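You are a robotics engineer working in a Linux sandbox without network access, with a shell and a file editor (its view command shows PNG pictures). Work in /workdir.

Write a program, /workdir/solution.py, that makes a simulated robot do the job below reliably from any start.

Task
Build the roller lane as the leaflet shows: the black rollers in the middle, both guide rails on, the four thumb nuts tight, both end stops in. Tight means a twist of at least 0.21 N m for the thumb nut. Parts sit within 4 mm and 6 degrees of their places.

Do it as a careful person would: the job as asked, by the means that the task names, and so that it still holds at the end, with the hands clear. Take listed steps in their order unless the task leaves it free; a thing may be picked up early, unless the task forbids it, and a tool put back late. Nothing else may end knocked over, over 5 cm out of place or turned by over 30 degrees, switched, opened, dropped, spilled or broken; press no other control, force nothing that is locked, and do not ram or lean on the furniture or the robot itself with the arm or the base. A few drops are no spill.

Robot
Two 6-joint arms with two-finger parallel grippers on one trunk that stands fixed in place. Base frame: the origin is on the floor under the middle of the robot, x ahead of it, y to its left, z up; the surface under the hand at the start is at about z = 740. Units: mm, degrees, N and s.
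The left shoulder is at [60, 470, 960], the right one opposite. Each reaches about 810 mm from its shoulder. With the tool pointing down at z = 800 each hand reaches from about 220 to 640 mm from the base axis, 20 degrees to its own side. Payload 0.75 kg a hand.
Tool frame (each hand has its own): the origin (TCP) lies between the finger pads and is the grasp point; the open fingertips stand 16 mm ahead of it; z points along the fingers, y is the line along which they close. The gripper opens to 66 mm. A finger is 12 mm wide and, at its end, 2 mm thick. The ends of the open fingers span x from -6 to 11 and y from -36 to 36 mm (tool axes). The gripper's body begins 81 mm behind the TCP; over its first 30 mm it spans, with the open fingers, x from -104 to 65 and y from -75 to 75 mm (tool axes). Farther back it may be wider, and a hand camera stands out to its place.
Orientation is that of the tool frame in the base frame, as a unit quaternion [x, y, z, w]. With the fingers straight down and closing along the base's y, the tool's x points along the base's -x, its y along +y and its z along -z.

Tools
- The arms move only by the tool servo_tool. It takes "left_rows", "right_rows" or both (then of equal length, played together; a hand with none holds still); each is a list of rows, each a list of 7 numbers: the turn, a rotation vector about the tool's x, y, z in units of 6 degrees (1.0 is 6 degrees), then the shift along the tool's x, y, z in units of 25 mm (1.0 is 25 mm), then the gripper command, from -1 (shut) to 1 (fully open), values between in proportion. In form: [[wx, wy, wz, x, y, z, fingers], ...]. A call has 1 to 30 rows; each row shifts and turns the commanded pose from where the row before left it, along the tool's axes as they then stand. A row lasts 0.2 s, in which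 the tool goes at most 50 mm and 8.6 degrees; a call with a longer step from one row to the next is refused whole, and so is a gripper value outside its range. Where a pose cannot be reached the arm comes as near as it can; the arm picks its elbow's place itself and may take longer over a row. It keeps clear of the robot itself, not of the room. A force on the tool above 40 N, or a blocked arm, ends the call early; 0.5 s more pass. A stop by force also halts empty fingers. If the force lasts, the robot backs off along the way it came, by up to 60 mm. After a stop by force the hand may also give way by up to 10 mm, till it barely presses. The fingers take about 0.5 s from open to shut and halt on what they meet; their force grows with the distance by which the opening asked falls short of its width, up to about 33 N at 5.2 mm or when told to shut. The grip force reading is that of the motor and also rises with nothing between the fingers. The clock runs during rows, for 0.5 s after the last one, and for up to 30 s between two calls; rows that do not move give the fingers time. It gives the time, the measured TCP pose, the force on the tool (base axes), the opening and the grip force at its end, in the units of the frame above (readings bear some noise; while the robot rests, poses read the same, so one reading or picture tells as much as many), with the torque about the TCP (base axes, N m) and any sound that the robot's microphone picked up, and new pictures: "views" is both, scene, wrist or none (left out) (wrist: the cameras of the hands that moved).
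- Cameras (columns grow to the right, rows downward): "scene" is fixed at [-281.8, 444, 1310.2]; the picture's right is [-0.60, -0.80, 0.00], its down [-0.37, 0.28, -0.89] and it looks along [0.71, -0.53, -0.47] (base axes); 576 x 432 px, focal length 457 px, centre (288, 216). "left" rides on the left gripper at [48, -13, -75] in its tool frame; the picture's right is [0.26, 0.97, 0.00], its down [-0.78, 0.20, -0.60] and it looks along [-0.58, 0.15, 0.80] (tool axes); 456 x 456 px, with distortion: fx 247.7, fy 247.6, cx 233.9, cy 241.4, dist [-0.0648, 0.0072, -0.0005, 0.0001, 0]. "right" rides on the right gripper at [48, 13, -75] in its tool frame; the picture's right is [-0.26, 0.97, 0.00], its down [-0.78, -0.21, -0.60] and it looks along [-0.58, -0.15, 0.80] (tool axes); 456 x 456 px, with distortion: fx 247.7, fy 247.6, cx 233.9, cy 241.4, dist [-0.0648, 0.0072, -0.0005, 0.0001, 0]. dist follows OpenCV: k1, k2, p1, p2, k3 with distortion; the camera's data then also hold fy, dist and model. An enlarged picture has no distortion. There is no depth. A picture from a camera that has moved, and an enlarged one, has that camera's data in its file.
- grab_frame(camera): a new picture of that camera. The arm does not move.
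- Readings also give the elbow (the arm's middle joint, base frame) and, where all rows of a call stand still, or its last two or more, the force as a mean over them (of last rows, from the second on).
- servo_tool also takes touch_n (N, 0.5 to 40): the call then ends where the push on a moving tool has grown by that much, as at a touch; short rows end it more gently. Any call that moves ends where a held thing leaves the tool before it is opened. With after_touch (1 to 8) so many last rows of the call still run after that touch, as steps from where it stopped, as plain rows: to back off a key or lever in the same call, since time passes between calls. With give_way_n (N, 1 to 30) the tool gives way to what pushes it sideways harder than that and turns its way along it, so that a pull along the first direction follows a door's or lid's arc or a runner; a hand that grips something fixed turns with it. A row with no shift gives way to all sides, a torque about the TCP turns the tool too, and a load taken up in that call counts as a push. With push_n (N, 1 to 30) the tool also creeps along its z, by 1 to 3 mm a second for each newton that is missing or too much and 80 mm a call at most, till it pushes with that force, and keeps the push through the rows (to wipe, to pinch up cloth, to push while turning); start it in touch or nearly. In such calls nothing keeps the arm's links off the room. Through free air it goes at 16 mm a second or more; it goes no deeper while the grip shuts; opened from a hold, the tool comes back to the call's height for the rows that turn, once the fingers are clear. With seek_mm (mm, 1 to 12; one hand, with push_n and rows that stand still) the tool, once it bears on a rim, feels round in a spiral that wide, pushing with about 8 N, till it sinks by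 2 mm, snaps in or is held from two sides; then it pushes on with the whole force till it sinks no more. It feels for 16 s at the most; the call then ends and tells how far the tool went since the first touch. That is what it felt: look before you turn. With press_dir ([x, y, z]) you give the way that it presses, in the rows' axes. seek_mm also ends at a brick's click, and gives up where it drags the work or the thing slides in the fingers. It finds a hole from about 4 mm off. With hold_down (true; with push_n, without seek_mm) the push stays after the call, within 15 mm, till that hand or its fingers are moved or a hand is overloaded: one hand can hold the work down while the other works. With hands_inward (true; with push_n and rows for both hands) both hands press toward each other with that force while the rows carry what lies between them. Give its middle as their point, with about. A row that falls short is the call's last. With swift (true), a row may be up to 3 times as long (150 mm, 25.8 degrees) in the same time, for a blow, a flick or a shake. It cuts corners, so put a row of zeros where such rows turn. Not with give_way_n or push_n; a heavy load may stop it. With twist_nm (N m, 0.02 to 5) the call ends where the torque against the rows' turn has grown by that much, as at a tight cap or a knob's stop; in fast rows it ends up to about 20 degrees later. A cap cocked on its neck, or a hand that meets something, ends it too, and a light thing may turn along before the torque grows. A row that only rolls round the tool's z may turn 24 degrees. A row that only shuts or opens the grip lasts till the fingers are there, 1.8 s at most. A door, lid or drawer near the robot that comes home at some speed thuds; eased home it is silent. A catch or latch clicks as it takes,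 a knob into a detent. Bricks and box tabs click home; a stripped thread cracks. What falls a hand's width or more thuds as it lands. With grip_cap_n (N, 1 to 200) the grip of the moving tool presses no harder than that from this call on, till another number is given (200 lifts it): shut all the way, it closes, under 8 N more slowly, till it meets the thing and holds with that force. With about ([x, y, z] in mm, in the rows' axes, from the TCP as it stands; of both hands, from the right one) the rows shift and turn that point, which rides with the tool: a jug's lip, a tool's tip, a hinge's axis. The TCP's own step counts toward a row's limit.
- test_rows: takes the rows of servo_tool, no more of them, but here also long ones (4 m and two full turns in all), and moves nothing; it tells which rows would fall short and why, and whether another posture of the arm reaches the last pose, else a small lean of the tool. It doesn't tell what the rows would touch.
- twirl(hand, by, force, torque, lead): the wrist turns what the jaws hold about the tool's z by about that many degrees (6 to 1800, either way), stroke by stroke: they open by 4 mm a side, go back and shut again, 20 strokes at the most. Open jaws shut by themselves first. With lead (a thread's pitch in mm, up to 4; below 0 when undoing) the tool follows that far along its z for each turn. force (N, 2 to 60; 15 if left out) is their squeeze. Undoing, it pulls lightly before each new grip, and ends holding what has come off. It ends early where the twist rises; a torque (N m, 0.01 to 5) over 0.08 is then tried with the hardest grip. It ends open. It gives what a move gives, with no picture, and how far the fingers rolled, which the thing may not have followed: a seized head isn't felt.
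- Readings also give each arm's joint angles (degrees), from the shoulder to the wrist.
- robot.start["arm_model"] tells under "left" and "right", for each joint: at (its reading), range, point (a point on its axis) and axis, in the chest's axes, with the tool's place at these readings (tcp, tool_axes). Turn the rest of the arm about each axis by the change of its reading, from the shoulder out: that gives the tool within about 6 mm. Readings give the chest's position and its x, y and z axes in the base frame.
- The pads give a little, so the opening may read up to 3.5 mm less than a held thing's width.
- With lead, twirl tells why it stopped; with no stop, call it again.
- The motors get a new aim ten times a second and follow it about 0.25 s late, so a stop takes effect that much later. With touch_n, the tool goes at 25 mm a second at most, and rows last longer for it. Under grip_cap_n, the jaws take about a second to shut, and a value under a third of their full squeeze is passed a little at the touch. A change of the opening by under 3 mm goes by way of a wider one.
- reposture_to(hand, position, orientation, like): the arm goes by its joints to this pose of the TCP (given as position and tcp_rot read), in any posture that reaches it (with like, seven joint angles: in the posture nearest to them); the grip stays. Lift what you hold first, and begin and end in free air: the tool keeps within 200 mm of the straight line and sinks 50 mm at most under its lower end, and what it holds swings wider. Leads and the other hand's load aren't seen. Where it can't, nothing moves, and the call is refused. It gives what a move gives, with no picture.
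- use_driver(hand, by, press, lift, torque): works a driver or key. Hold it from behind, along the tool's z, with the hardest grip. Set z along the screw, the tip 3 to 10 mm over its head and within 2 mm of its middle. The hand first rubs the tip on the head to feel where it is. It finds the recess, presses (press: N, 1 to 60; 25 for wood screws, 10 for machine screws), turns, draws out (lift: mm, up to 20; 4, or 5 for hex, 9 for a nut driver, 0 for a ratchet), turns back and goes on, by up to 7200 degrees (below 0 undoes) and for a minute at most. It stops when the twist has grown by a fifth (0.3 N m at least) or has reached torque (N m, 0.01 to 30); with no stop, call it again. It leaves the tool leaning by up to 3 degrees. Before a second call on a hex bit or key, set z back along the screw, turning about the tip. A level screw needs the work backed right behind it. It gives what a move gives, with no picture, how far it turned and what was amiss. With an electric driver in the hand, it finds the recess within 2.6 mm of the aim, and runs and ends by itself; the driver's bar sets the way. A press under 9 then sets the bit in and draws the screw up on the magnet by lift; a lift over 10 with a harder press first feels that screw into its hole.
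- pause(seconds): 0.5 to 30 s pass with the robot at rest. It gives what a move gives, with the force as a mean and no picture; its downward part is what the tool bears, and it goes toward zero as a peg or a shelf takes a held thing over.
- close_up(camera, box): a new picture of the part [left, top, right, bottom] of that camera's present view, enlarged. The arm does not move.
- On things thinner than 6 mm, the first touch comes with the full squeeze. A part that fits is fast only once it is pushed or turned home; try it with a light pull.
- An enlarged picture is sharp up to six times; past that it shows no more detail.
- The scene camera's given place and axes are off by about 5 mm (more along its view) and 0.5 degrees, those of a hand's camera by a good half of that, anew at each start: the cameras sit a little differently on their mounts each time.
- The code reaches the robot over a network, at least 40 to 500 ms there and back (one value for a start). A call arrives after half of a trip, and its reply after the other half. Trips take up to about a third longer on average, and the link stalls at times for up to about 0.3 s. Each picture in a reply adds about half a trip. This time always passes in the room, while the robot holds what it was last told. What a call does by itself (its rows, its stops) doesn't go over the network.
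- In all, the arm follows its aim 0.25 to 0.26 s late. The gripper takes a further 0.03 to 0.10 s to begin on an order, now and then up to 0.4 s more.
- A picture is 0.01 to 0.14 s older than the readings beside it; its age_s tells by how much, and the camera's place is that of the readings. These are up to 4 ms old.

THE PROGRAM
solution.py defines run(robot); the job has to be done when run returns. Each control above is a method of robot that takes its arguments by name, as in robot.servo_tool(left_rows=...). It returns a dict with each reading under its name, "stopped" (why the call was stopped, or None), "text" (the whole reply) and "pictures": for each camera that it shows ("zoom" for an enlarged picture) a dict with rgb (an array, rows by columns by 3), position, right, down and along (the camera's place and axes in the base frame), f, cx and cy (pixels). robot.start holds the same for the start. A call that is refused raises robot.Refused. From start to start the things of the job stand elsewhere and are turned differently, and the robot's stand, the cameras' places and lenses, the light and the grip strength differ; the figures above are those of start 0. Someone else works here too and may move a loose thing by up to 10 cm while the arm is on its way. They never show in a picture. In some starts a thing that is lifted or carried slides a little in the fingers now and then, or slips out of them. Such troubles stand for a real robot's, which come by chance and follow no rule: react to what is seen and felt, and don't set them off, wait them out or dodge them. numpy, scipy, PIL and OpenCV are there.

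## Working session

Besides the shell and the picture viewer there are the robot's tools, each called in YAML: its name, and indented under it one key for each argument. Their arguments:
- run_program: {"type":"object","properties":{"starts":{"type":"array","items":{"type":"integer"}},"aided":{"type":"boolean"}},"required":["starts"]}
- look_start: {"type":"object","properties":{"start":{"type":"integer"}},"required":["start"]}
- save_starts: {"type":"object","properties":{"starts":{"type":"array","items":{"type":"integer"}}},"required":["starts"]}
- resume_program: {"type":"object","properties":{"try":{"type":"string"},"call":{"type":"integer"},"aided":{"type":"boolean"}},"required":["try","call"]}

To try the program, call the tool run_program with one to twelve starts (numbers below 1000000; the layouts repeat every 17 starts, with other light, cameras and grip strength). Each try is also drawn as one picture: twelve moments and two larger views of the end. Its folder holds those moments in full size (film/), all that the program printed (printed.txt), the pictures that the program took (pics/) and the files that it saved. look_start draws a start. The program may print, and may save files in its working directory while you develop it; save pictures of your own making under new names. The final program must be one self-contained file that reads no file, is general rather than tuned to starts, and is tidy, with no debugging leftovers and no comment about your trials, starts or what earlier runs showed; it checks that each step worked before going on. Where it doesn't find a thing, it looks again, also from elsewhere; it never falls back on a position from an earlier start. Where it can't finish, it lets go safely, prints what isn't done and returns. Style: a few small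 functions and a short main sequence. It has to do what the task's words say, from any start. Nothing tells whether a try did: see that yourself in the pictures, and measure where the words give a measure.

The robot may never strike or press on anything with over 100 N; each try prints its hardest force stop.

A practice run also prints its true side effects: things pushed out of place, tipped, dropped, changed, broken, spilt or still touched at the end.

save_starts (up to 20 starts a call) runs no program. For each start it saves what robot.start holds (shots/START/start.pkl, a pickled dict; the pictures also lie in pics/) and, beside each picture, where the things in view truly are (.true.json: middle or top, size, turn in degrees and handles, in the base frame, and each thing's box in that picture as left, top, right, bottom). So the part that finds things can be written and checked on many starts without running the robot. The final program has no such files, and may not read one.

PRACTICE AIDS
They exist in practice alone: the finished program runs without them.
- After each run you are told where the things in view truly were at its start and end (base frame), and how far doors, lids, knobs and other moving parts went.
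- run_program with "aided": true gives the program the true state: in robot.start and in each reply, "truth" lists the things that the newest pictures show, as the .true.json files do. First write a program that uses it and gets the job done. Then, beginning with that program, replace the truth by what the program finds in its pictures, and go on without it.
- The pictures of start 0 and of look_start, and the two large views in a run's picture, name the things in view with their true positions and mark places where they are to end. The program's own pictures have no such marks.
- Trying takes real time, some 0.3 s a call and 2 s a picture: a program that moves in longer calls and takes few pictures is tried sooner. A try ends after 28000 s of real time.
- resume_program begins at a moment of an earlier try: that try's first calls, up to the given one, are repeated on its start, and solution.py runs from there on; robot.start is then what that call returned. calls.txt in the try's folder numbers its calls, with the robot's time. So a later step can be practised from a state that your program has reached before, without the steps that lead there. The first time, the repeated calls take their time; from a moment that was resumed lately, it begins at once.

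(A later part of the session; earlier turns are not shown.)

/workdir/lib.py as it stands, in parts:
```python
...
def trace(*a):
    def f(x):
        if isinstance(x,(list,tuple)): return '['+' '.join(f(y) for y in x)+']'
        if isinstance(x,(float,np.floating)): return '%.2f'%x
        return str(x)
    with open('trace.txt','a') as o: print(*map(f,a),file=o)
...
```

View /tmp/a.png

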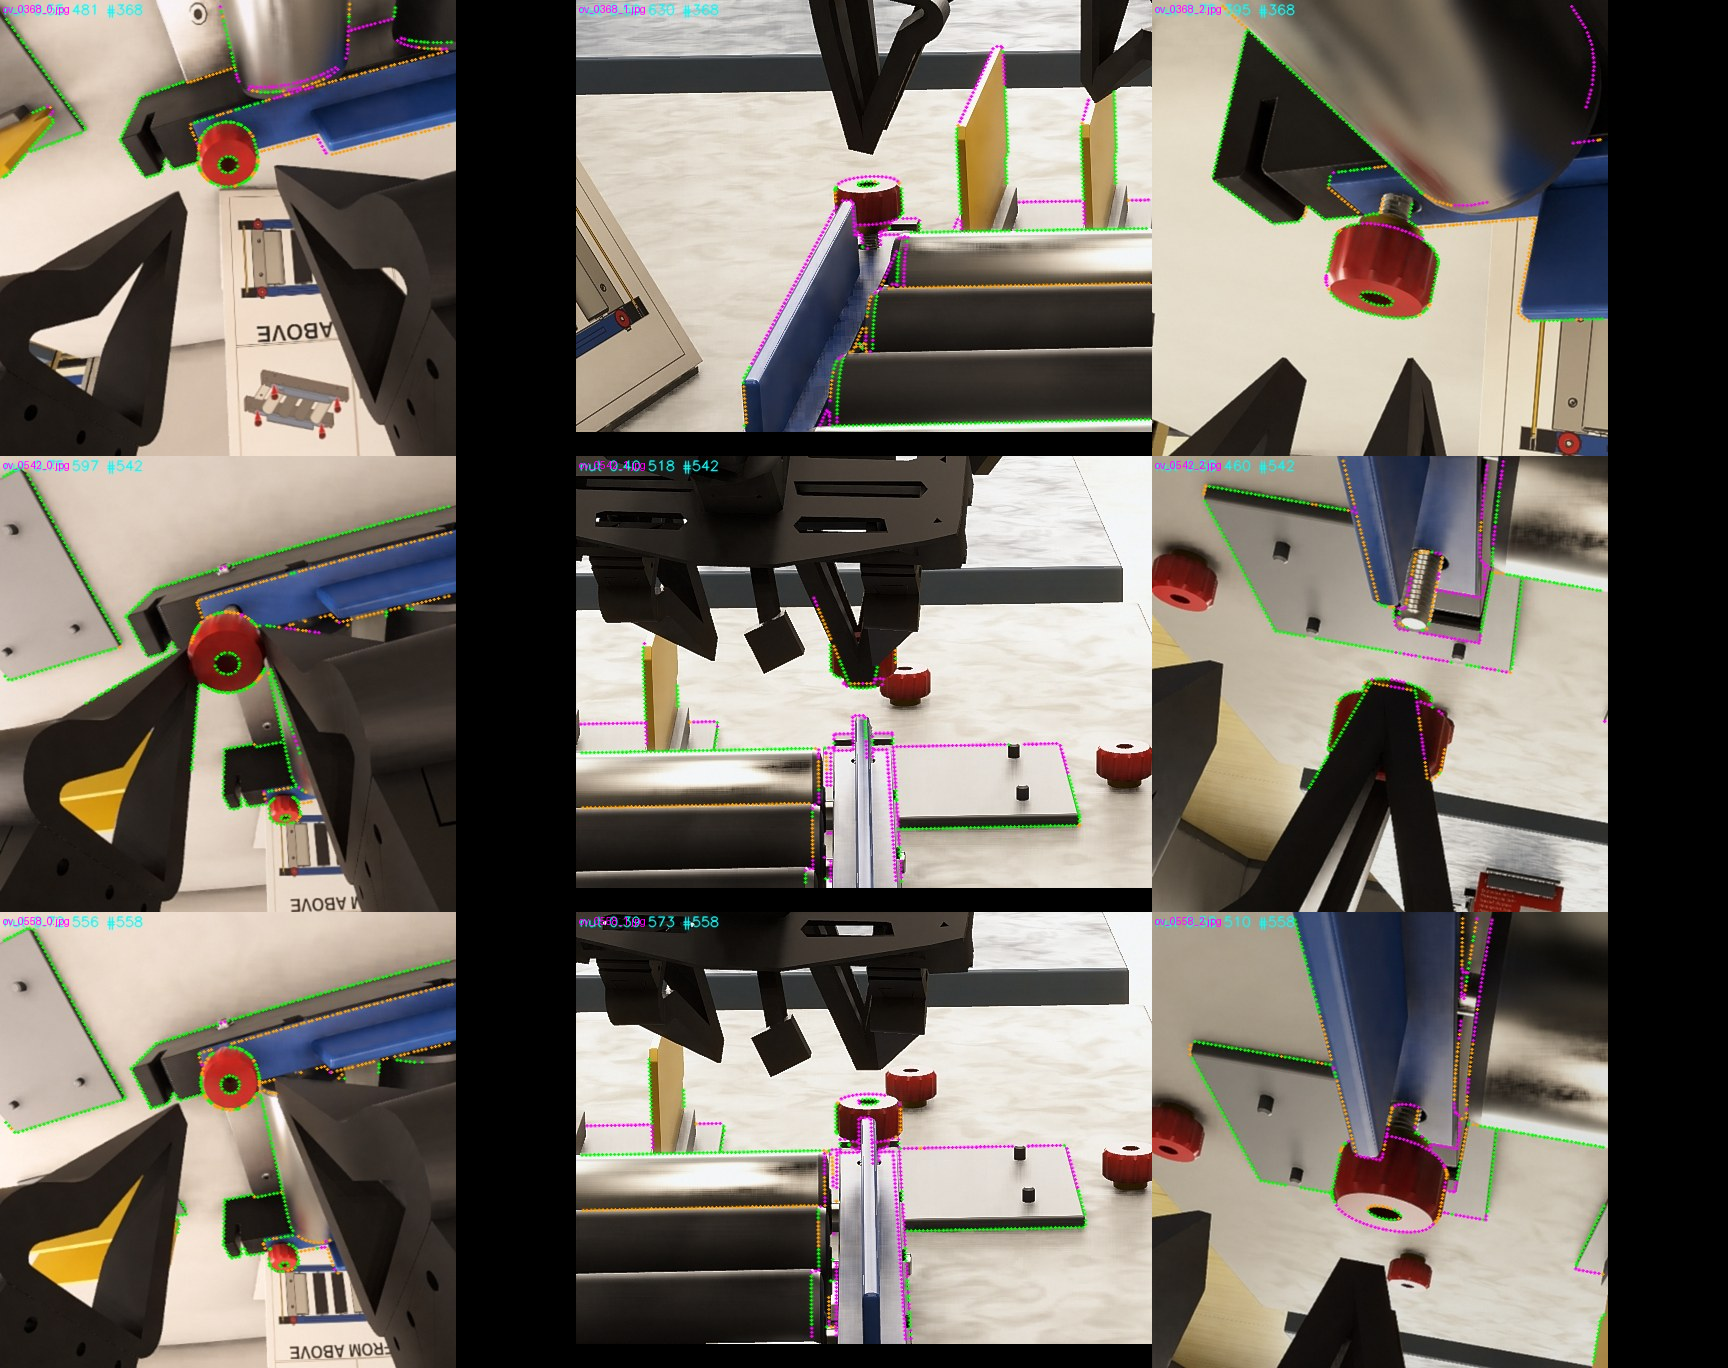

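```bash
cd /workdir && cat src/c_vision.py
```

```text
# ---------------------------------------------------------------- seeing

PIXEL_MIDDLE, EDGE_NOISE, SHAPE_NOISE = .5, 1.0, .35
# Colours relative to the table top.
PAINTS = {"table": (1, 1, 1), "black": (.2, .2, .2), "hand": (.2, .2, .2), "cap": (.42, .42, .44),
          "grey": (.62, .62, .65), "steel": (.75, .75, .75), "mirror": (.7, .7, .7), "blue": (.25, .42, .85),
          "red": (.85, .2, .2), "yellow": (1.05, .82, .15), "brass": (.65, .48, .08), "bore": (.2, .03, .03)}
PAINT_NAMES = list(PAINTS)
PAINT_RGB = np.array(list(PAINTS.values()), float)


def paint_ids(*names):
    return [PAINT_NAMES.index(n) for n in names]


def likeness(rgb):
    """How much white-balanced pixels look like each paint, from 0 to 1."""
    r, g, b = np.moveaxis(rgb, -1, 0)
    most, mean = np.maximum(rgb.max(-1), .12), rgb.mean(-1)
    ramp = lambda value, none, full: np.clip((value - none) / (full - none), 0, 1)
    like = {"blue": ramp((b - r) / most, .15, .35), "red": ramp((r - g - np.abs(g - b)) / most, .1, .25),
            "yellow": ramp(np.minimum(g - b, 2 * (g - .55 * r)) / most, .15, .35)}
    plain, dark = 1 - sum(like.values()).clip(0, 1), ramp(most, .7, .5)
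    like.update(table=plain * ramp(mean, .3, .5), grey=plain * ramp(mean, 1.05, .9), cap=plain * ramp(mean, .85, .65),
                steel=np.ones_like(plain), mirror=np.ones_like(plain), brass=like["yellow"], black=dark, hand=dark,
                bore=np.maximum(dark, like["red"]))
    return np.stack([like[name] for name in PAINT_NAMES])


class Picture:
    """One picture and the camera body that took it."""

    def __init__(self, data, camera):
        self.camera, self.f = camera, data["f"]
        self.scale = np.array([data["f"], data.get("fy", data["f"])])
        self.centre = np.array([data["cx"], data["cy"]]) - PIXEL_MIDDLE
        self.dist = np.array(data.get("dist", np.zeros(5)), float)
        self.size = np.array(data["rgb"].shape[1::-1])
        self.raw = data["rgb"].astype(np.float32)
        self.rgb = None

    def project(self, points):
        """Pixels and depths of points."""
        p = apply(inv(self.camera.pose), points)
        xy = np.clip(p[..., :2] / np.maximum(p[..., 2:], 1e-3), -1.6, 1.6)
        k1, k2, p1, p2, k3 = self.dist
        r2 = (xy ** 2).sum(-1, keepdims=True)
        xy = xy * (1 + r2 * (k1 + r2 * (k2 + r2 * k3)) + 2 * xy @ [[p2], [p1]]) + r2 * [p2, p1]
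        return xy * self.scale + self.centre, p[..., 2]

    def rays(self, pixels):
        xy = (np.asarray(pixels, float).reshape(-1, 1, 2) - self.centre) / self.scale
        xy = cv2.undistortPoints(xy, np.eye(3), self.dist).reshape(-1, 2)
        return unit(np.c_[xy, np.ones(len(xy))]) @ self.camera.pose[:3, :3].T

    def inside(self, pixels, margin=0):
        return ((pixels > margin) & (pixels < self.size - 1 - margin)).all(-1)

    def sample(self, pixels, image=None):
        pixels = np.asarray(pixels, np.float32)
        image = self.rgb if image is None else image
        return cv2.remap(image, pixels[..., 0], pixels[..., 1], cv2.INTER_LINEAR, borderMode=cv2.BORDER_REPLICATE)

    def balance(self, bodies):
        """Scales the colours so that the table top is white."""
        grid = np.mgrid[4:self.size[0]:12, 4:self.size[1]:12].reshape(2, -1).T
        seen = self.raw[grid[:, 1], grid[:, 0]]
        paint = cast(bodies, self.camera.position, self.rays(grid))[1]
        plain = (np.ptp(seen, axis=1) < .3 * seen.max(1)) & (seen.max(1) > 70)
        table = plain & (paint == 0)
        chosen = seen[table if table.sum() > 30 else plain if plain.sum() > 30 else ...]
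        self.rgb = self.raw / np.maximum(np.median(chosen, axis=0), 40)

    def expect(self, bodies):
        """Notes what the known things hide, and which colours they do not account for."""
        bodies = [b for b in bodies if b is not self.camera.parent]
        if self.rgb is None:
            self.balance(bodies)
        grid = np.mgrid[1:self.size[1] + 2:3, 1:self.size[0] + 2:3]
        distance, paint, _ = cast(bodies, self.camera.position, self.rays(grid[::-1].reshape(2, -1).T))
        full = lambda a: a.reshape(grid.shape[1:]).repeat(3, 0).repeat(3, 1)[:self.size[1], :self.size[0]]
        self.distance, paint = full(distance), full(paint)
        self.vote = 2 * likeness(self.rgb) - 1
        for number in np.unique(paint[paint > 0]):
            self.vote[number][cv2.dilate(np.uint8(paint == number), np.ones((5, 5))) > 0] *= 0
        borders = cv2.morphologyEx(np.uint8(paint), cv2.MORPH_GRADIENT, np.ones((5, 5)))
        self.plain = np.isin(paint, paint_ids("table", "black")) & (borders == 0)

    def support(self, points, paints, votes=None):
        """For points that should have these paints: 1 if they are seen so, -1 if not, 0 if hidden."""
        pixels, depth = self.project(points)
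        column, row = np.moveaxis(pixels.round().clip(0, self.size - 1).astype(int), -1, 0)
        free = self.distance[row, column] > np.linalg.norm(points - self.camera.position, axis=-1) - 6
        votes = self.vote if votes is None else votes
        return votes[paints, row, column] * (free & self.inside(pixels) & (depth > 15))


def cast(bodies, eye, rays):
    """Distance, paint and body number of what each ray meets first."""
    distance = np.full(len(rays), np.inf)
    paint, owner = np.zeros(len(rays), int), np.full(len(rays), -1)
    for number, body in enumerate(bodies):
        t = body.pose
        local_eye, local_rays = apply(inv(t), eye), rays @ t[:3, :3]
        for solid in body.solids:
            to = solid.middle - local_eye
            reach = to @ to - solid.radius ** 2
            near = np.flatnonzero(local_rays @ to > (np.sqrt(reach) if reach > 0 else -np.inf))
            if len(near):
                d = solid.hit(local_eye, local_rays[near])
                nearer = d < distance[near]
                near = near[nearer]
                distance[near], paint[near], owner[near] = d[nearer], PAINT_NAMES.index(solid.paint), number
    return distance, paint, owner


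def vague(inner, outer):
    """Which pairs of paints give an edge whose sign of contrast is not known."""
    shiny, dark = paint_ids("steel", "mirror"), paint_ids("black", "hand", "cap", "blue", "red", "yellow")
    return (np.isin(inner, shiny) & ~np.isin(outer, dark)) | (np.isin(outer, shiny) & ~np.isin(inner, dark))


def contrast(inner, outer):
    """The way the colour changes across edges. Beside a coloured part, where shadows lie, brightness counts less."""
    change = np.where(vague(inner, outer)[:, None], 1, PAINT_RGB[outer] - PAINT_RGB[inner])
    tinted = (np.ptp(change, axis=1) > .3) & np.isin(outer, paint_ids("table"))
    return unit(change - .7 * change.mean(1, keepdims=True) * tinted[:, None])


def usable(inner, outer):
    """Which pairs of paints give an edge that is worth looking for."""
    clear = (np.linalg.norm(PAINT_RGB[inner] - PAINT_RGB[outer], axis=1) > .3) & ~vague(inner, outer)
    return (clear | np.isin(inner, paint_ids("mirror"))) & (outer != PAINT_NAMES.index("hand"))


def outlines(eye, bodies, wanted):
    """The edges that can bound some of the bodies as seen from an eye, with the body number and the paint of each."""
    ends, owner, paint = [np.zeros((0, 2, 3))], [], []
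    for number, body in enumerate(bodies):
        if body in wanted:
            t = body.pose
            local_eye = apply(inv(t), eye)
            for solid in body.solids:
                if solid.sharp:
                    ends.append(apply(t, solid.outline(local_eye)))
                    owner += [number] * len(ends[-1])
                    paint += [PAINT_NAMES.index(solid.paint)] * len(ends[-1])
    return np.concatenate(ends), np.array(owner, int), np.array(paint, int)


def beads(picture, ends, step):
    """Points some pixels apart along edges: their places, the direction across them, their depths and their edges."""
    along = ends[:, 1] - ends[:, 0]
    pixels, depth = picture.project(ends)
    aside = ((pixels < 0).all(1) | (pixels > picture.size).all(1)).any(1) & (depth > 15).all(1)
    counts = np.ceil(np.linalg.norm(along, axis=1) * picture.f / 200 + 1e-6).astype(int).clip(1, 600) * ~aside
    edge = np.repeat(np.arange(len(ends)), counts)
    share = (np.arange(len(edge)) - np.repeat(np.cumsum(counts) - counts, counts) + .5) / counts[edge]
    points = ends[edge, 0] + along[edge] * share[:, None]
    pixels, depth = picture.project(points)
    side = cross(unit(points - picture.camera.position), along[edge] / counts[edge, None])
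    length = np.linalg.norm(side, axis=1) * picture.f / np.maximum(depth, 1)
    length *= (depth > 15) & picture.inside(pixels, 3)
    keep = np.diff(np.floor(np.cumsum(length) / step), prepend=0) > 0
    return points[keep], unit(side[keep]), depth[keep], edge[keep]


class Edges:
    """Points along the visible outlines of some bodies in a picture."""

    def __init__(self, picture, bodies, wanted, step=4.0, clear=2.5):
        self.picture, self.bodies = picture, bodies
        eye = picture.camera.position
        ends, owner, paint = outlines(eye, bodies, wanted)
        points, side, depth, edge = beads(picture, ends, step)
        owner, paint = owner[edge], paint[edge]
        offsets = np.array([-clear, -.3, .3, clear])[:, None, None] * side * (depth / picture.f)[:, None]
        distance, met, who = (a.reshape(4, -1) for a in cast(bodies, eye, unit(points + offsets - eye).reshape(-1, 3)))
        own = (met == paint) & (who == owner)
        flip = own[2] & ~own[1]
        side[flip] *= -1
        met[:, flip], own[:, flip], distance[:, flip] = met[::-1, flip], own[::-1, flip], distance[::-1, flip]
        far = np.linalg.norm(points - eye, axis=1)
        keep = own[0] & own[1] & (met[2] == met[3]) & (distance[2] > far - 3) & usable(paint, met[2])
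        self.owner, self.inner, self.outer = owner[keep], paint[keep], met[2, keep]
        self.local, self.local_side = points[keep], side[keep]
        self.telling = ~np.isin([self.inner, self.outer], paint_ids("brass")).any(0)
        for number in np.unique(self.owner):
            mine, back = self.owner == number, inv(bodies[number].pose)
            self.local[mine] = apply(back, self.local[mine])
            self.local_side[mine] = self.local_side[mine] @ back[:3, :3].T
        self.locate()
        self.first = self.pixels

    def fresh(self):
        """Whether the points have moved so little that they still lie on the visible outlines."""
        return np.abs(self.pixels - self.first).max(initial=0) < 2

    def locate(self):
        """Where the points now lie, in space and in the picture."""
        self.points, self.side = self.local.copy(), self.local_side.copy()
        for number in np.unique(self.owner):
            mine, t = self.owner == number, self.bodies[number].pose
            self.points[mine], self.side[mine] = apply(t, self.local[mine]), self.local_side[mine] @ t[:3, :3].T
        self.pixels = self.picture.project(self.points)[0]
        along = cross(self.side, unit(self.points - self.picture.camera.position))
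        tangent = unit(self.picture.project(self.points + .1 * along)[0] - self.pixels)
        outward = (self.picture.project(self.points + .1 * self.side)[0] - self.pixels) / .1
        self.normal = tangent[:, ::-1] * [1, -1]
        rate = (outward * self.normal).sum(1)
        self.normal *= np.sign(rate)[:, None]
        self.rate = np.abs(rate)
        self.noise = np.maximum(EDGE_NOISE, SHAPE_NOISE * self.rate)

    def strength(self, pixels, offsets, which=...):
        """How much the picture looks like each edge at these distances across it from some pixels."""
        normal, inner, outer = self.normal[which], self.inner[which], self.outer[which]
        line = pixels[:, None] + np.arange(offsets[0] - 2.5, offsets[-1] + 2.6, .5)[:, None] * normal[:, None]
        sideways = (normal[:, ::-1] * [1, -1])[:, None]
        rgb = sum(self.picture.sample(line + k * sideways) for k in (-1, 0, 1)) / 3
        level = (rgb * contrast(inner, outer)[:, None]).sum(2)
        slope = (level[:, 7:-3] + level[:, 6:-4] - level[:, 4:-6] - level[:, 3:-7]) / 2
        slope = np.where(vague(inner, outer)[:, None], 1.5 * np.abs(slope), slope)
        like, rows = likeness(rgb), np.arange(len(rgb))
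        fitting = like[inner, rows, :-10] * (.3 + .7 * like[outer, rows, 10:])
        return slope, fitting * self.picture.inside(line[:, 5:-5], 1)

    def match(self, reach):
        """Finds each edge in the picture, up to reach pixels away."""
        self.found, self.quality = self.pixels, np.zeros(len(self.pixels))
        if not len(self.pixels):
            return
        reach = np.broadcast_to(reach, len(self.pixels))
        widest = np.ceil(reach.max()) + 1
        offsets = np.arange(-widest, widest + .1, .5)
        slope, fitting = self.strength(self.pixels, offsets)
        peak = np.zeros_like(slope, bool)
        peak[:, 1:-1] = (slope[:, 1:-1] >= slope[:, :-2]) & (slope[:, 1:-1] > slope[:, 2:])
        score = np.sqrt(slope.clip(0, .5)) * fitting * peak * (1 - .5 * (offsets / reach[:, None]) ** 2).clip(0)
        rows, best = np.arange(len(slope)), score.argmax(1).clip(1, len(offsets) - 2)
        a, b, c = (slope[rows, best + k] for k in (-1, 0, 1))
        exact = offsets[best] + .25 * ((a - c) / np.minimum(a - 2 * b + c, -1e-6)).clip(-1, 1)
        self.found = self.pixels + exact[:, None] * self.normal
        self.quality = np.clip((b - .04) / .12, 0, 1) * fitting[rows, best] * (score[rows, best] > 0)

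    def of(self, body):
        """Which of the points belong to a body; for None, all."""
        return np.array([body is None or b is body for b in self.bodies])[self.owner]

    def error(self):
        return ((self.found - self.pixels) * self.normal).sum(1)

    def matched(self):
        return (self.quality > .3) & (np.abs(self.error()) < 1.2 * self.noise)

    def jacobian(self, free):
        """Pixels that each point moves outward for a small twist of each free body."""
        columns = []
        for body in free:
            t = body.pose
            sign = np.array([b.rides_on(body) for b in self.bodies], float) - self.picture.camera.rides_on(body)
            side = self.side @ t[:3, :3] * (self.rate * sign[self.owner])[:, None]
            columns += [side, np.radians(cross(apply(inv(t), self.points), side))]
        return np.hstack(columns)


def agreement(edges, body=None):
    """The share of a body's edge points that the pictures show where they belong, and how many there are in all."""
    good = np.concatenate([e.matched()[e.of(body) & e.telling] for e in edges])
    return good.sum() / max(len(good), 1), len(good)


def adjust(edges, free, priors, firmness, width):
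    """Moves the free bodies a step toward the matched edges, heeding those within a share of their reach."""
    normal = firmness.copy()
    pull = firmness @ np.concatenate([to_twist(inv(b.local) @ p) for b, p in zip(free, priors)])
    for e in edges:
        j, error = e.jacobian(free), e.error()
        scale = np.maximum(e.reach * width, .6 * e.noise)
        weight = e.quality / (1 + (error / scale) ** 2) ** 2 / np.maximum(scale, e.noise) ** 2
        normal += j.T @ (j * weight[:, None])
        pull += j.T @ (error * weight)
    cov = np.linalg.inv(normal)
    for body, twist in zip(free, (cov @ pull).reshape(-1, 6)):
        body.local = body.local @ from_twist(twist)
    for e in edges:
        e.locate()
    return cov


def fit(pictures, bodies, wanted, free, rounds=6, widest=14.0, priors=None):
    """Moves the free bodies till the outlines of the wanted ones match the pictures."""
    priors = priors or [b.local.copy() for b in free]
    prior_cov = block_diag(*(body.cov for body in free))
    sights = [[b for b in bodies if b is not p.camera.parent] for p in pictures]
    for picture, sight in zip(pictures, sights):
        if picture.rgb is None:
            picture.balance(sight)
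    edges, firmness = [None] * len(pictures), np.linalg.inv(prior_cov)
    for k in range(rounds):
        limit = widest * (2.5 / widest) ** (k / max(rounds - 2, 1))
        edges = [e if e and e.fresh() else Edges(p, sight, wanted) for e, p, sight in zip(edges, pictures, sights)]
        for e in edges:
            j = e.jacobian(free)
            doubt = np.sqrt(((j @ prior_cov) * j).sum(1))
            e.reach = np.maximum(np.minimum(2 + 2.5 * doubt, limit), 2.5 * e.noise)
            e.match(e.reach)
        for width in .5 * .6 ** np.arange(4):
            cov = adjust(edges, free, priors, firmness, width)
    return edges, [cov[6 * k:6 * k + 6, 6 * k:6 * k + 6] for k in range(len(free))]


def probes(solids, each=3.0):
    """Points just inside the telling solids of a shape, and their paints."""
    dice, points, paints = np.random.default_rng(0), [], []
    for solid in solids:
        if solid.sharp and solid.paint not in ("steel", "mirror", "brass", "bore"):
            n = int(each * solid.radius ** .5) + 1
            a, b = solid.corners[dice.integers(len(solid.corners), size=(2, n))] - solid.middle
            inset = (1 - 4 / np.ptp(solid.corners, axis=0)).clip(.3)
            points += list(solid.middle + inset * (a + (b - a) * dice.uniform(-.1, 1.1, (n, 1)).clip(0, 1)))
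            paints += paint_ids(solid.paint) * n
    return np.array(points), np.array(paints)


def in_poses(points, poses):
    return points @ np.swapaxes(poses[:, :3, :3], 1, 2) + poses[:, None, :3, 3]


def by_colour(pictures, points, paints):
    """A judge of a thing's poses by the colours at some points on it; each picture adds from -1 to 1."""
    return lambda poses: sum(p.support(in_poses(points, poses), paints).mean(1) for p in pictures)


def by_outline(edges, body, half=1.2):
    """A judge of a body's poses, near its present one, by how sharply the pictures change across its outline."""
    def judge(poses):
        total = np.zeros(len(poses))
        for e in (e for e in edges if e.of(body).any()):
            mine, grey = e.of(body), e.picture.rgb.mean(2)
            pixels = e.picture.project(in_poses(e.local[mine], poses))[0]
            across = e.normal[mine] * np.maximum(half * e.rate[mine, None], 1.5)
            steps = np.abs(np.diff([e.picture.sample(pixels + k * across, grey) for k in (-3, -1, 1, 3)], axis=0))
            total += (steps[1] - np.minimum(steps[0], steps[2])).clip(0, .12).sum(1)
        return total
    return judge


def stray_edges(picture, paint, blur):
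    """For eight directions, how near each pixel is to an edge in a paint that nothing known accounts for."""
    if paint in paint_ids("black", "cap"):
        image, unknown = np.sqrt(picture.rgb.mean(2)), picture.plain
    else:
        image, unknown = likeness(picture.rgb)[paint] / 8, picture.vote[paint] != 0
    dx, dy = (np.int16(1000 * cv2.Sobel(cv2.GaussianBlur(image, (0, 0), 1), -1, *order)) for order in ((1, 0), (0, 1)))
    edges, heading = (cv2.Canny(dx, dy, 50, 90, L2gradient=True) > 0) & unknown, np.arctan2(dx, -dy.astype(float))
    askew = [np.abs(np.sin(heading - k * np.pi / 8)) > .3 for k in range(8)]
    apart = [cv2.distanceTransform(np.uint8(~edges | wrong), cv2.DIST_L2, 3) for wrong in askew]
    near = (1 - np.array(apart) / blur).clip(0)
    return near - near.mean(0)


def by_contour(pictures, kind, paint, blur):
    """A judge of a part's poses by the stray edges along its contour; each picture adds up to 1."""
    sides = [side for line in CONTOURS[kind] for side in zip(np.array(line), np.array(line[1:]))]
    dashes = [a + (b - a) * np.c_[[s, s + .02]] for a, b in sides
              for n in [int(np.linalg.norm(b - a) / 28) + 1] for s in (np.arange(n) + .5) / n]
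    maps = [stray_edges(p, paint, blur) for p in pictures]

    def judge(poses):
        total, poses = 0, poses.copy()
        for picture, near in zip(pictures, maps):
            if kind in ("steel", "black"):
                poses[:, :3, 1] = unit(cross(picture.camera.position - poses[:, :3, 3], poses[:, :3, 0]))
                poses[:, :3, 2] = cross(poses[:, :3, 0], poses[:, :3, 1])
            starts, ends = (in_poses(points, poses) for points in np.swapaxes(dashes, 0, 1))
            along = picture.project(ends)[0] - picture.project(starts)[0]
            heading = (np.arctan2(along[..., 1], along[..., 0]) * 8 / np.pi).round().astype(int) % 8
            total += picture.support(starts, heading, near).mean(1)
        return total
    return judge


def lengthwise(edges, body, reach=30):
    """How far a long body must slide along itself for its ends to lie where the pictures show them."""
    shifts = np.arange(-reach, reach + 1)
    poses, total = body.pose @ np.array([pose(s * X) for s in shifts]), np.zeros(len(shifts))
    for e in edges:
        ends = np.flatnonzero(e.of(body) & (np.abs(e.local_side[:, 0]) > .3))[:400]
        if len(ends):
            pixels = e.picture.project(in_poses(e.local[ends], poses))[0].reshape(-1, 2)
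            slope, fitting = e.strength(pixels, np.array([-1, 1]), np.tile(ends, len(shifts)))
            total += (np.clip((slope - .04) / .12, 0, 1) * fitting).max(1).reshape(len(shifts), -1).sum(1)
    return shifts[total.argmax()] * (total.max() > 1.2 * total[np.abs(shifts) < 3].max() + 2)


def hunt(judge, poses, jump):
    """The pose, among these or some jumps (mm, degrees) from the best of them, that a judge likes best."""
    dice, poses = np.random.default_rng(0), np.array(poses)
    for scale in (1, 1, .7, .5, .3, .2, .1):
        best = poses[np.argsort(-judge(poses), kind="stable")[:8]]
        jumps = dice.normal(size=(400, 6)) * jump * scale
        poses = np.concatenate([best, best[np.arange(400) % len(best)] @ [from_twist(v) for v in jumps]])
    return poses[judge(poses).argmax()]
```

```bash
cd /workdir && cat dev/tools.py dev/unsnap.py dev/resume.py; ls dev; ls runs
```

```text
import pickle, time, os
np.set_printoptions(precision=2, suppress=True, linewidth=170)
LOG=[]
def dump(): pickle.dump(LOG,open('log.pkl','wb'))
def down(yaw=0,lean=(0,0)):
    return Rotation.from_rotvec(np.radians([lean[1],-lean[0],0])).as_matrix()@turn(Z,yaw)@np.diag([-1.,1,-1])
def draw(e,scale=1.0,text=None):
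    im=cv2.resize(e.picture.raw.astype(np.uint8),None,fx=scale,fy=scale,interpolation=cv2.INTER_CUBIC)
    err=e.error() if hasattr(e,'found') else np.zeros(len(e.pixels)); q=getattr(e,'quality',np.ones(len(err)))
    for p,r,w in zip(e.pixels,err,q):
        c=(0,255,0) if w>.3 and abs(r)<1 else (255,160,0) if w>.3 else (255,0,255)
        cv2.circle(im,tuple(np.round(((p+.5)*scale-.5)*8).astype(int)),8,c,-1,cv2.LINE_AA,3)
    if text: cv2.putText(im,text,(3,14),0,.45,(0,255,255),1,cv2.LINE_AA)
    return im
def sheet(ims,name,cols=4):
    h=max(i.shape[0] for i in ims); w=max(i.shape[1] for i in ims)
    W=np.zeros((h*((len(ims)+cols-1)//cols),w*cols,3),np.uint8)
    for j,i in enumerate(ims): W[j//cols*h:j//cols*h+i.shape[0],j%cols*w:j%cols*w+i.shape[1]]=i
    cv2.imwrite(name,W[:,:,::-1])
def campose(c):
    R=np.c_[c['right'],c['down'],c['along']]; u,_,v=np.linalg.svd(R); return pose(c['position'],u@v)

SHEET=[]; NOW=[0]
def show(edges,tag):
    for k,e in enumerate(edges): cv2.imwrite('ov_%04d_%d.jpg'%(NOW[0],k),draw(e,text=tag+' %.2f %d'%agreement([e])+' #%d'%NOW[0])[:,:,::-1],[cv2.IMWRITE_JPEG_QUALITY,88])
def trace(*a):
    def f(x):
        if isinstance(x,(list,tuple)): return '['+' '.join(f(y) for y in x)+']'
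        if isinstance(x,(float,np.floating)): return '%.2f'%x
        return str(x)
    with open('trace.txt','a') as o: print(*map(f,a),file=o)
def truth_of(cell,name,near):
    name={'steel':'roller','black':'roller'}.get(name,name)
    T=[t for t in getattr(cell,'last_truth',[]) if name in t['name']]
    if not T: return None
    t=min(T,key=lambda t:np.linalg.norm(np.array(t['centre'])-near)); return t['centre'],t['yaw'],t.get('tilt')
_call=Cell.call
def call(self,tool,**a):
    r=_call(self,tool,**a); self.n=NOW[0]=getattr(self,'n',0)+1
    if r.get('truth') and r.get('pictures'):
        if getattr(self,'truth_n',-9)!=self.n-1: self.last_truth=[]
        self.last_truth=self.last_truth+r['truth']; self.truth_n=self.n
    self.last=r
    if 'left_position' in r:
        LOG.append(dict(n=self.n,tool=tool,t=r.get('t'),stopped=r.get('stopped'),args={k:v for k,v in a.items() if 'rows' not in k},
            **{x.name:dict(rows=len(a.get(x.name+'_rows',[])),c=joints(x.shoulder,x.command),way=x.way.copy(),q=x.q.copy(),qi=joints(x.shoulder,x.read),target=x.target.copy(),F=x.force.copy(),M=x.torque.copy(),
               held=x.held.kind if x.held else None,op=x.opening,ff=x.grip_force,width=x.width,pose=x.pose.copy(),shoulder=x.shoulder) for x in self.arms}))
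    if r.get('stopped'): trace('   STOP',self.n,tool,r['stopped'])
    if 'out of reach' in r.get('text','') or 'fall short' in r.get('text',''): trace('   REACH',self.n,tool,[l[:300] for l in r['text'].split('\n') if 'out of reach' in l or 'fall short' in l])
    odd=[l[:200] for l in r.get('text','').split('\n') if l and not l.startswith(('t:','left_','right_','chest','left joints','right joints','truth')) and tool in ('servo_tool','pause') and not r.get('stopped')]
    if odd: trace('   TEXT',self.n,odd)
    return r
Cell.call=call
def save_sheets():
    for k,i in enumerate(SHEET): cv2.imwrite(f'ov_{k:03d}.jpg',i[:,:,::-1],[cv2.IMWRITE_JPEG_QUALITY,88])
Cell.n=0
def error_of(cell,part):
    """estimate minus truth of the part's centre, lane offset removed"""
    if not getattr(cell,'last_truth',None): return ''
    c=apply(part.pose,{'rail':[0,0,18],'stop':[0,0,41.5],'nut':[0,0,9.4]}.get(part.kind,[0,0,0]))
    T=cell.robot.start['truth']; R=[t for t in T if 'roller' in t['name']]
    r1=min(R,key=lambda t:t['centre'][0])['centre']; C=np.array([r1[0]+167,r1[1]-335,740.])
    c=apply(inv(cell.frame.pose),c)+C; t=truth_of(cell,part.kind,c)
    return '' if t is None else ['err',c-t[0],'true',np.array(t[0])-C,t[1],t[2]]
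def report(cell):
    for p in cell.on(None): trace('   know',p.kind,apply(inv(cell.frame.pose),p.position),to_twist(p.pose)[3:],error_of(cell,p))
_run=run
def run(robot):
    t=time.process_time(); pickle.dump(robot.start,open('start.pkl','wb'))
    try: _run(robot)
    except Exception:
        import traceback; trace('CRASH',traceback.format_exc()); print('CRASH')
    finally: dump(); trace('END calls',NOW[0],'cpu',time.process_time()-t,'MB',__import__('resource').getrusage(0).ru_maxrss//1024); save_sheets()

def state_of(cell):
    names={id(cell.frame):'frame',id(cell.left.tool):'left',id(cell.right.tool):'right'}
    return dict(frame=cell.frame.local.copy(),scene=(cell.scene_camera.local.copy(),cell.scene_camera.cov),
        arms={a.name:dict(tool=a.tool.local.copy(),cov=a.tool.cov.copy(),camera=a.camera.local.copy(),opening=a.opening,q=a.q.copy(),read=a.read.copy(),mean=a.slack.mean.copy(),scov=a.slack.cov.copy(),held=cell.parts.index(a.held) if a.held in cell.parts else None) for a in cell.arms},
        parts=[(p.kind,p.local.copy(),names.get(id(p.parent)),p.cov) for p in cell.parts],built={s.name:cell.parts.index(p) for s,p in cell.built.items()})
def snap(cell,pictures,part,tag,**more):
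    who=lambda p:'scene' if p.camera is cell.scene_camera else 'left' if p.camera is cell.left.camera else 'right'
    pics=[dict(who=who(p),png=cv2.imencode('.png',p.raw.astype(np.uint8))[1],f=p.scale[0],fy=p.scale[1],cx=p.centre[0]+PIXEL_MIDDLE,cy=p.centre[1]+PIXEL_MIDDLE,dist=p.dist) for p in pictures]
    T=cell.robot.start.get('truth')
    pickle.dump(dict(state=state_of(cell),pics=pics,part=cell.parts.index(part) if part in cell.parts else None,truth=getattr(cell,'last_truth',None),start_truth=T,**more),open('snap_%04d_%s.pkl'%(cell.n,tag),'wb'))
_locate=locate
def locate(cell,pictures,part,doubt,*a,**k):
    snap(cell,pictures,part,'locate',doubt=doubt); return _locate(cell,pictures,part,doubt,*a,**k)
_confirm=confirm
def confirm(cell,pictures,parts,*a,**k):
    snap(cell,pictures,parts[0] if parts else None,'confirm',parts=[cell.parts.index(p) for p in parts]); return _confirm(cell,pictures,parts,*a,**k)
Cell.edges=[]
import sys,pickle,os; os.environ['OMP_NUM_THREADS']='1'; sys.path.insert(0,'/workdir')
import numpy as np,cv2,lib as S
S.trace=S.show=S.snap=lambda *a,**k:None
class Stub:
    start=pickle.load(open('/workdir/shots/0/start.pkl','rb'))
def kind_of(t):
    n=t['name']; return 'steel' if 'steel' in n else 'black' if 'rubber' in n else 'rail' if 'guide' in n else 'stop' if 'stop' in n else 'nut' if 'nut' in n else None
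def origin(d):
    r1=min((t for t in d['start_truth'] if 'roller' in t['name']),key=lambda t:t['centre'][0])['centre']; return np.array([r1[0]+167,r1[1]-335,740.])
def junk_kind(f,d,l):
    T=[t for t in d['truth'] if kind_of(t)]; t=min(T,key=lambda t:np.linalg.norm(t['centre']-origin(d)-l[:3,3]))
    return kind_of(t) if np.linalg.norm(t['centre']-origin(d)-l[:3,3])<60 else 'nut'
def load(f):
    d=pickle.load(open(f,'rb')); st=d['state']; r=Stub(); r.start=dict(Stub.start,truth=d['start_truth']); cell=S.Cell(r); cell.last_truth=d['truth']
    cell.frame.local=st['frame']; cell.scene_camera.local,cell.scene_camera.cov=st['scene']
    par={'frame':cell.frame,'left':cell.left.tool,'right':cell.right.tool,None:None}
    for k,l,p,c in st['parts']:
        if k=='junk': k=junk_kind(f,d,l)
        cell.parts.append(S.Body(S.SHAPES[k],l,par[p],c,k))
    for a in cell.arms:
        s=st['arms'][a.name]; a.tool.local,a.tool.cov,a.camera.local,a.opening,a.q,a.read=s['tool'],s['cov'],s['camera'],s['opening'],s['q'],s['read']
        a.slack.mean,a.slack.cov,a.slack.at=s['mean'],s['scov'],s['read']; a.held=None if s['held'] is None else cell.parts[s['held']]; a.target=a.aim=a.q; a.width=a.opening
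        for side,fg in zip((-1,1),a.fingers): fg.local=S.pose([0,side*a.opening/2,0])
        a.limbs.solids=[S.Solid(*e,'hand',sharp=False) for e in S.limb_ends(a.shoulder,a.q)]
    cell.built={s:cell.parts[st['built'][s.name]] for s in S.SEATS if s.name in st['built']}
    cams={'scene':cell.scene_camera,'left':cell.left.camera,'right':cell.right.camera}
    pics=[S.Picture(dict(p,rgb=cv2.imdecode(p['png'],1)),cams[p['who']]) for p in d['pics']]
    return cell,pics,(None if d['part'] is None else cell.parts[d['part']]),d

def restore(robot,run,n,tag='locate'):
    """Cell as it was at a snapshot of an earlier try (for resume_program)."""
    d=pickle.load(open('/workdir/runs/%s/snap_%04d_%s.pkl'%(run,n,tag),'rb')); st=d['state']
    s=int(run.split('start')[1]); now=robot.start
    first=pickle.load(open('/workdir/runs/%s/start.pkl'%run,'rb')); first['truth']=d['start_truth']
    class R:
        start=first; Refused=robot.Refused
        def __getattr__(self,k): return getattr(robot,k)
    cell=Cell(R()); cell.last_truth=d['truth']
    cell.frame.local=st['frame']; cell.scene_camera.local,cell.scene_camera.cov=st['scene']
    par={'frame':cell.frame,'left':cell.left.tool,'right':cell.right.tool,None:None}
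    for k,l,p,c in st['parts']: cell.parts.append(Body(SHAPES[k],l,par[p],c,k))
    for a in cell.arms:
        s=st['arms'][a.name]; a.camera.local=s['camera']
        a.slack.mean,a.slack.cov,a.slack.at=s['mean'],s['scov'],s['read']; a.held=None if s['held'] is None else cell.parts[s['held']]
    cell.built={s:cell.parts[st['built'][s.name]] for s in SEATS if s.name in st['built']}
    cell.call('pause',seconds=.5)
    for a in cell.arms: a.width=0 if a.held else a.opening; a.anchor()
    return cell
D.json
an12.py
an18.py
an18b.py
an19.py
an19b.py
an19c.py
an9.py
an9b.py
an_drift.py
an_drift2.py
an_lead.py
base0.py
both.sh
cal1.py
cal2.py
draw.py
ed.py
fake.py
head0.py
lay.py
plot.py
pmodel.py
poses.pkl
resume.py
roll.txt
seq.py
seq2.py
snap_0000_confirm.pkl
snap_0000_locate.pkl
t_align.py
t_all.py
t_cmp.py
t_disc.py
t_drop.py
t_far.py
t_far2.py
t_loc.py
t_nut.py
t_plan.py
t_roll.py
t_stands.py
t_stat.py
t_station.py
t_wr.py
t_zoom.py
tools.py
trace.txt
two.sh
unsnap.py
v_drop.py
x_band.py
x_body.py
x_drift.py
x_droop.py
x_drop.py
x_err.py
x_far.py
x_force.py
x_nut.py
x_rail.py
x_ramp.py
x_roll.py
x_self.py
x_servo.py
x_twist.py
002_start1
003_start6
004_start7
005_start6
006_start11
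006_start12
006_start9
007_start1
007_start3
008_start1
008_start3
009_start11
009_start4
009_start7
009_start9
010_start1
011_start0
012_start0
013_start0
014_start0
014_start1
014_start13
014_start8
015_start1
015_start8
016_start0
016_start13
016_start8
017_start8
018_start0
018_start12
018_start13
018_start8
019_start0
019_start12
019_start4
019_start8
020_start0
021_start0
021_start1
021_start12
021_start13
022_start0
023_start1
023_start10
023_start13
023_start2
024_start2
025_start102
025_start103
025_start104
025_start105
025_start107
025_start109
025_start110
025_start112
025_start114
025_start115
025_start116
025_start117
026_start0
027_start0
028_start110
029_start103
029_start105
029_start107
029_start110
029_start112
029_start115
030_start103
031_start103
032_start119
032_start120
032_start121
032_start122
032_start125
032_start127
032_start129
032_start130
032_start131
032_start132
032_start133
032_start134
033_start136
033_start137
033_start138
033_start140
033_start141
033_start142
033_start143
033_start144
033_start146
033_start148
033_start149
033_start151
034_start200
034_start201
034_start202
034_start204
034_start205
034_start206
034_start209
034_start210
034_start212
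034_start214
034_start215
034_start216
035_start300
035_start301
035_start302
035_start303
035_start304
035_start305
035_start306
035_start307
035_start308
035_start309
035_start310
035_start311
036_start307
037_start307
038_start307
039_start302
040_start400
040_start401
040_start402
040_start403
040_start404
040_start405
040_start406
040_start407
040_start408
040_start409
040_start410
040_start411
```

```bash
cd /workdir && cat > dev/an_loc.py <<'E'
import glob,re,numpy as np
rows=[]
for f in sorted(glob.glob('runs/03[2-5]_*/trace.txt')+glob.glob('runs/04*_*/trace.txt')):
    L=[l for l in open(f) if not l.startswith('   TEXT')]
    for i,l in enumerate(L):
        if l.startswith('locate'):
            kind=l.split()[1]
            def ag(s): return [(float(a),int(b)) for a,b in re.findall(r'\[([\d.]+) (\d+)\]',s[s.index('[[') :])]
            A=[ag(l)]; j=i+1
            while j<len(L) and L[j].startswith(('  hunted','   length')):
                if L[j].startswith('  hunted'): A.append(ag(L[j]))
                j+=1
            nxt=L[j].strip()[:60] if j<len(L) else ''
            tot=lambda a: sum(s*n for s,n in a)/max(1,sum(n for s,n in a))
            rows.append((f.split('/')[1],kind,tot(A[0]),max(tot(a) for a in A),A[0],nxt))
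for kind in ('nut','rail','stop','steel','black'):
    R=[r for r in rows if r[1]==kind]
    print(kind,len(R),np.percentile([r[2] for r in R],[1,5,25,50]).round(2))
    for r in sorted(R,key=lambda r:r[3]):
        if r[3]<.66: print('   ',r[0],'%.2f %.2f'%r[2:4],r[4],r[5])
E
python3 dev/an_loc.py
```

```text
nut 825 [0.62 0.75 0.84 0.9 ]
    040_start402 0.50 0.50 [(0.57, 84), (0.37, 27), (0.36, 14)] TROUBLE the nut is not seen in the fingers call 683
    040_start402 0.53 0.53 [(0.61, 84), (0.44, 27), (0.28, 18)] TROUBLE the nut is not seen in the fingers call 693
    040_start402 0.53 0.53 [(0.52, 96), (0.35, 26), (0.69, 39)] TROUBLE the nut is not seen in the fingers call 641
    040_start402 0.54 0.54 [(0.55, 95), (0.41, 27), (0.67, 18)] TROUBLE the nut is not seen in the fingers call 673
    033_start148 0.55 0.55 [(0.87, 104), (0.04, 25), (0.34, 94)] TROUBLE the nut did not stay where it was put call 734
    040_start402 0.58 0.58 [(0.74, 96), (0.46, 46), (0.47, 93)] TROUBLE the nut did not stay where it was put call 558
    040_start402 0.59 0.59 [(0.52, 91), (0.37, 27), (0.88, 40)] in hand
    040_start409 0.61 0.63 [(0.66, 71), (0.54, 50)] HEIGHT -0.40
    040_start402 0.64 0.64 [(0.77, 111), (0.23, 35)] HEIGHT -1.73
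rail 256 [0.25 0.67 0.79 0.83]
    033_start149 0.03 0.04 [(0.01, 132), (0.06, 170), (0.02, 164)] TROUBLE the rail did not stay where it was put call 496
    035_start310 0.62 0.63 [(0.9, 94), (0.67, 151), (0.4, 159)] in hand [err [0.11 0.3  0.75] true [ 88.  -2. 117.] -90.00 9
    033_start148 0.57 0.64 [(0.83, 89), (0.37, 71), (0.0, 17)] in hand [err [-0.69 -2.08 -0.32] true [-92.  -3. 125.] -90.0
    033_start148 0.62 0.64 [(0.8, 46), (0.51, 102), (0.65, 147)] in hand [err [ 1.31 -0.33  0.8 ] true [-91.   1. 122.] -89.0
stop 317 [0.63 0.7  0.82 0.88]
    033_start143 0.52 0.52 [(0.45, 119), (0.72, 160), (0.38, 172)] TROUBLE the stop did not stay where it was put call 662
    034_start204 0.61 0.63 [(0.48, 139), (0.72, 109), (0.67, 97)] PLACED left end stop [0.87 -0.34 0.42] [err [0.48 0.65 0.09]
    033_start149 0.63 0.63 [(0.53, 146), (0.62, 142), (0.73, 161)] PLACED left end stop [0.97 -0.20 0.28] [err [-0.34  0.39  0.
    034_start212 0.63 0.63 [(0.76, 51), (0.6, 95), (0.6, 114)] locate stop [-0.24  0.17 -0.08  0.12  0.02  0.04] [[0.72 61]
    034_start212 0.63 0.63 [(0.72, 61), (0.61, 88), (0.6, 111)] gripped stop [ 0.64 -0.88  1.32  0.17 -0.11 -0.07] 3.20
    034_start200 0.63 0.63 [(0.56, 144), (0.61, 217), (0.8, 97)] PLACED left end stop [0.75 -0.09 0.13] [err [0.15 0.34 0.83]
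    032_start127 0.64 0.64 [(0.59, 131), (0.57, 216), (0.84, 98)] PLACED left end stop [0.17 0.84 0.09] [err [-0.05  1.13  1.7
    033_start136 0.65 0.65 [(0.6, 144), (0.86, 125), (0.54, 168)] PLACED left end stop [0.88 -0.40 0.16] [err [-0.12  0.74 -0.
steel 252 [0.61 0.71 0.77 0.8 ]
    034_start204 0.64 0.64 [(0.7, 154), (0.42, 89), (0.84, 49)] PLACED steel roller 4 [0.75 -0.32 0] [err [-0.05  0.04  0.71
    040_start410 0.51 0.64 [(0.47, 184), (0.43, 127), (0.61, 155)] PLACED steel roller 4 [0.49 -0.50 0]
    034_start209 0.61 0.66 [(0.56, 205), (0.6, 127), (0.7, 151)] PLACED steel roller 4 [0.40 -0.59 0] [err [0.3  0.38 0.82] t
black 254 [0.61 0.72 0.8  0.84]
    032_start134 0.50 0.50 [(0.56, 128), (0.5, 168), (0.38, 60)] in hand [err [-0.22 -0.28  0.62] true [-1. 37. 89.] -9.00 91
    040_start404 0.50 0.50 [(0.52, 161), (0.52, 83), (0.45, 82)] TROUBLE the black did not stay where it was put call 169
    033_start142 0.59 0.59 [(0.81, 148), (0.45, 140), (0.48, 123)] PLACED black roller 2 [0.50 -1.03 0] [err [-0.21 -0.16  0.41
    040_start402 0.63 0.64 [(0.5, 167), (0.62, 180), (0.82, 119)] PLACED black roller 2 [1.23 -1.01 0]
```

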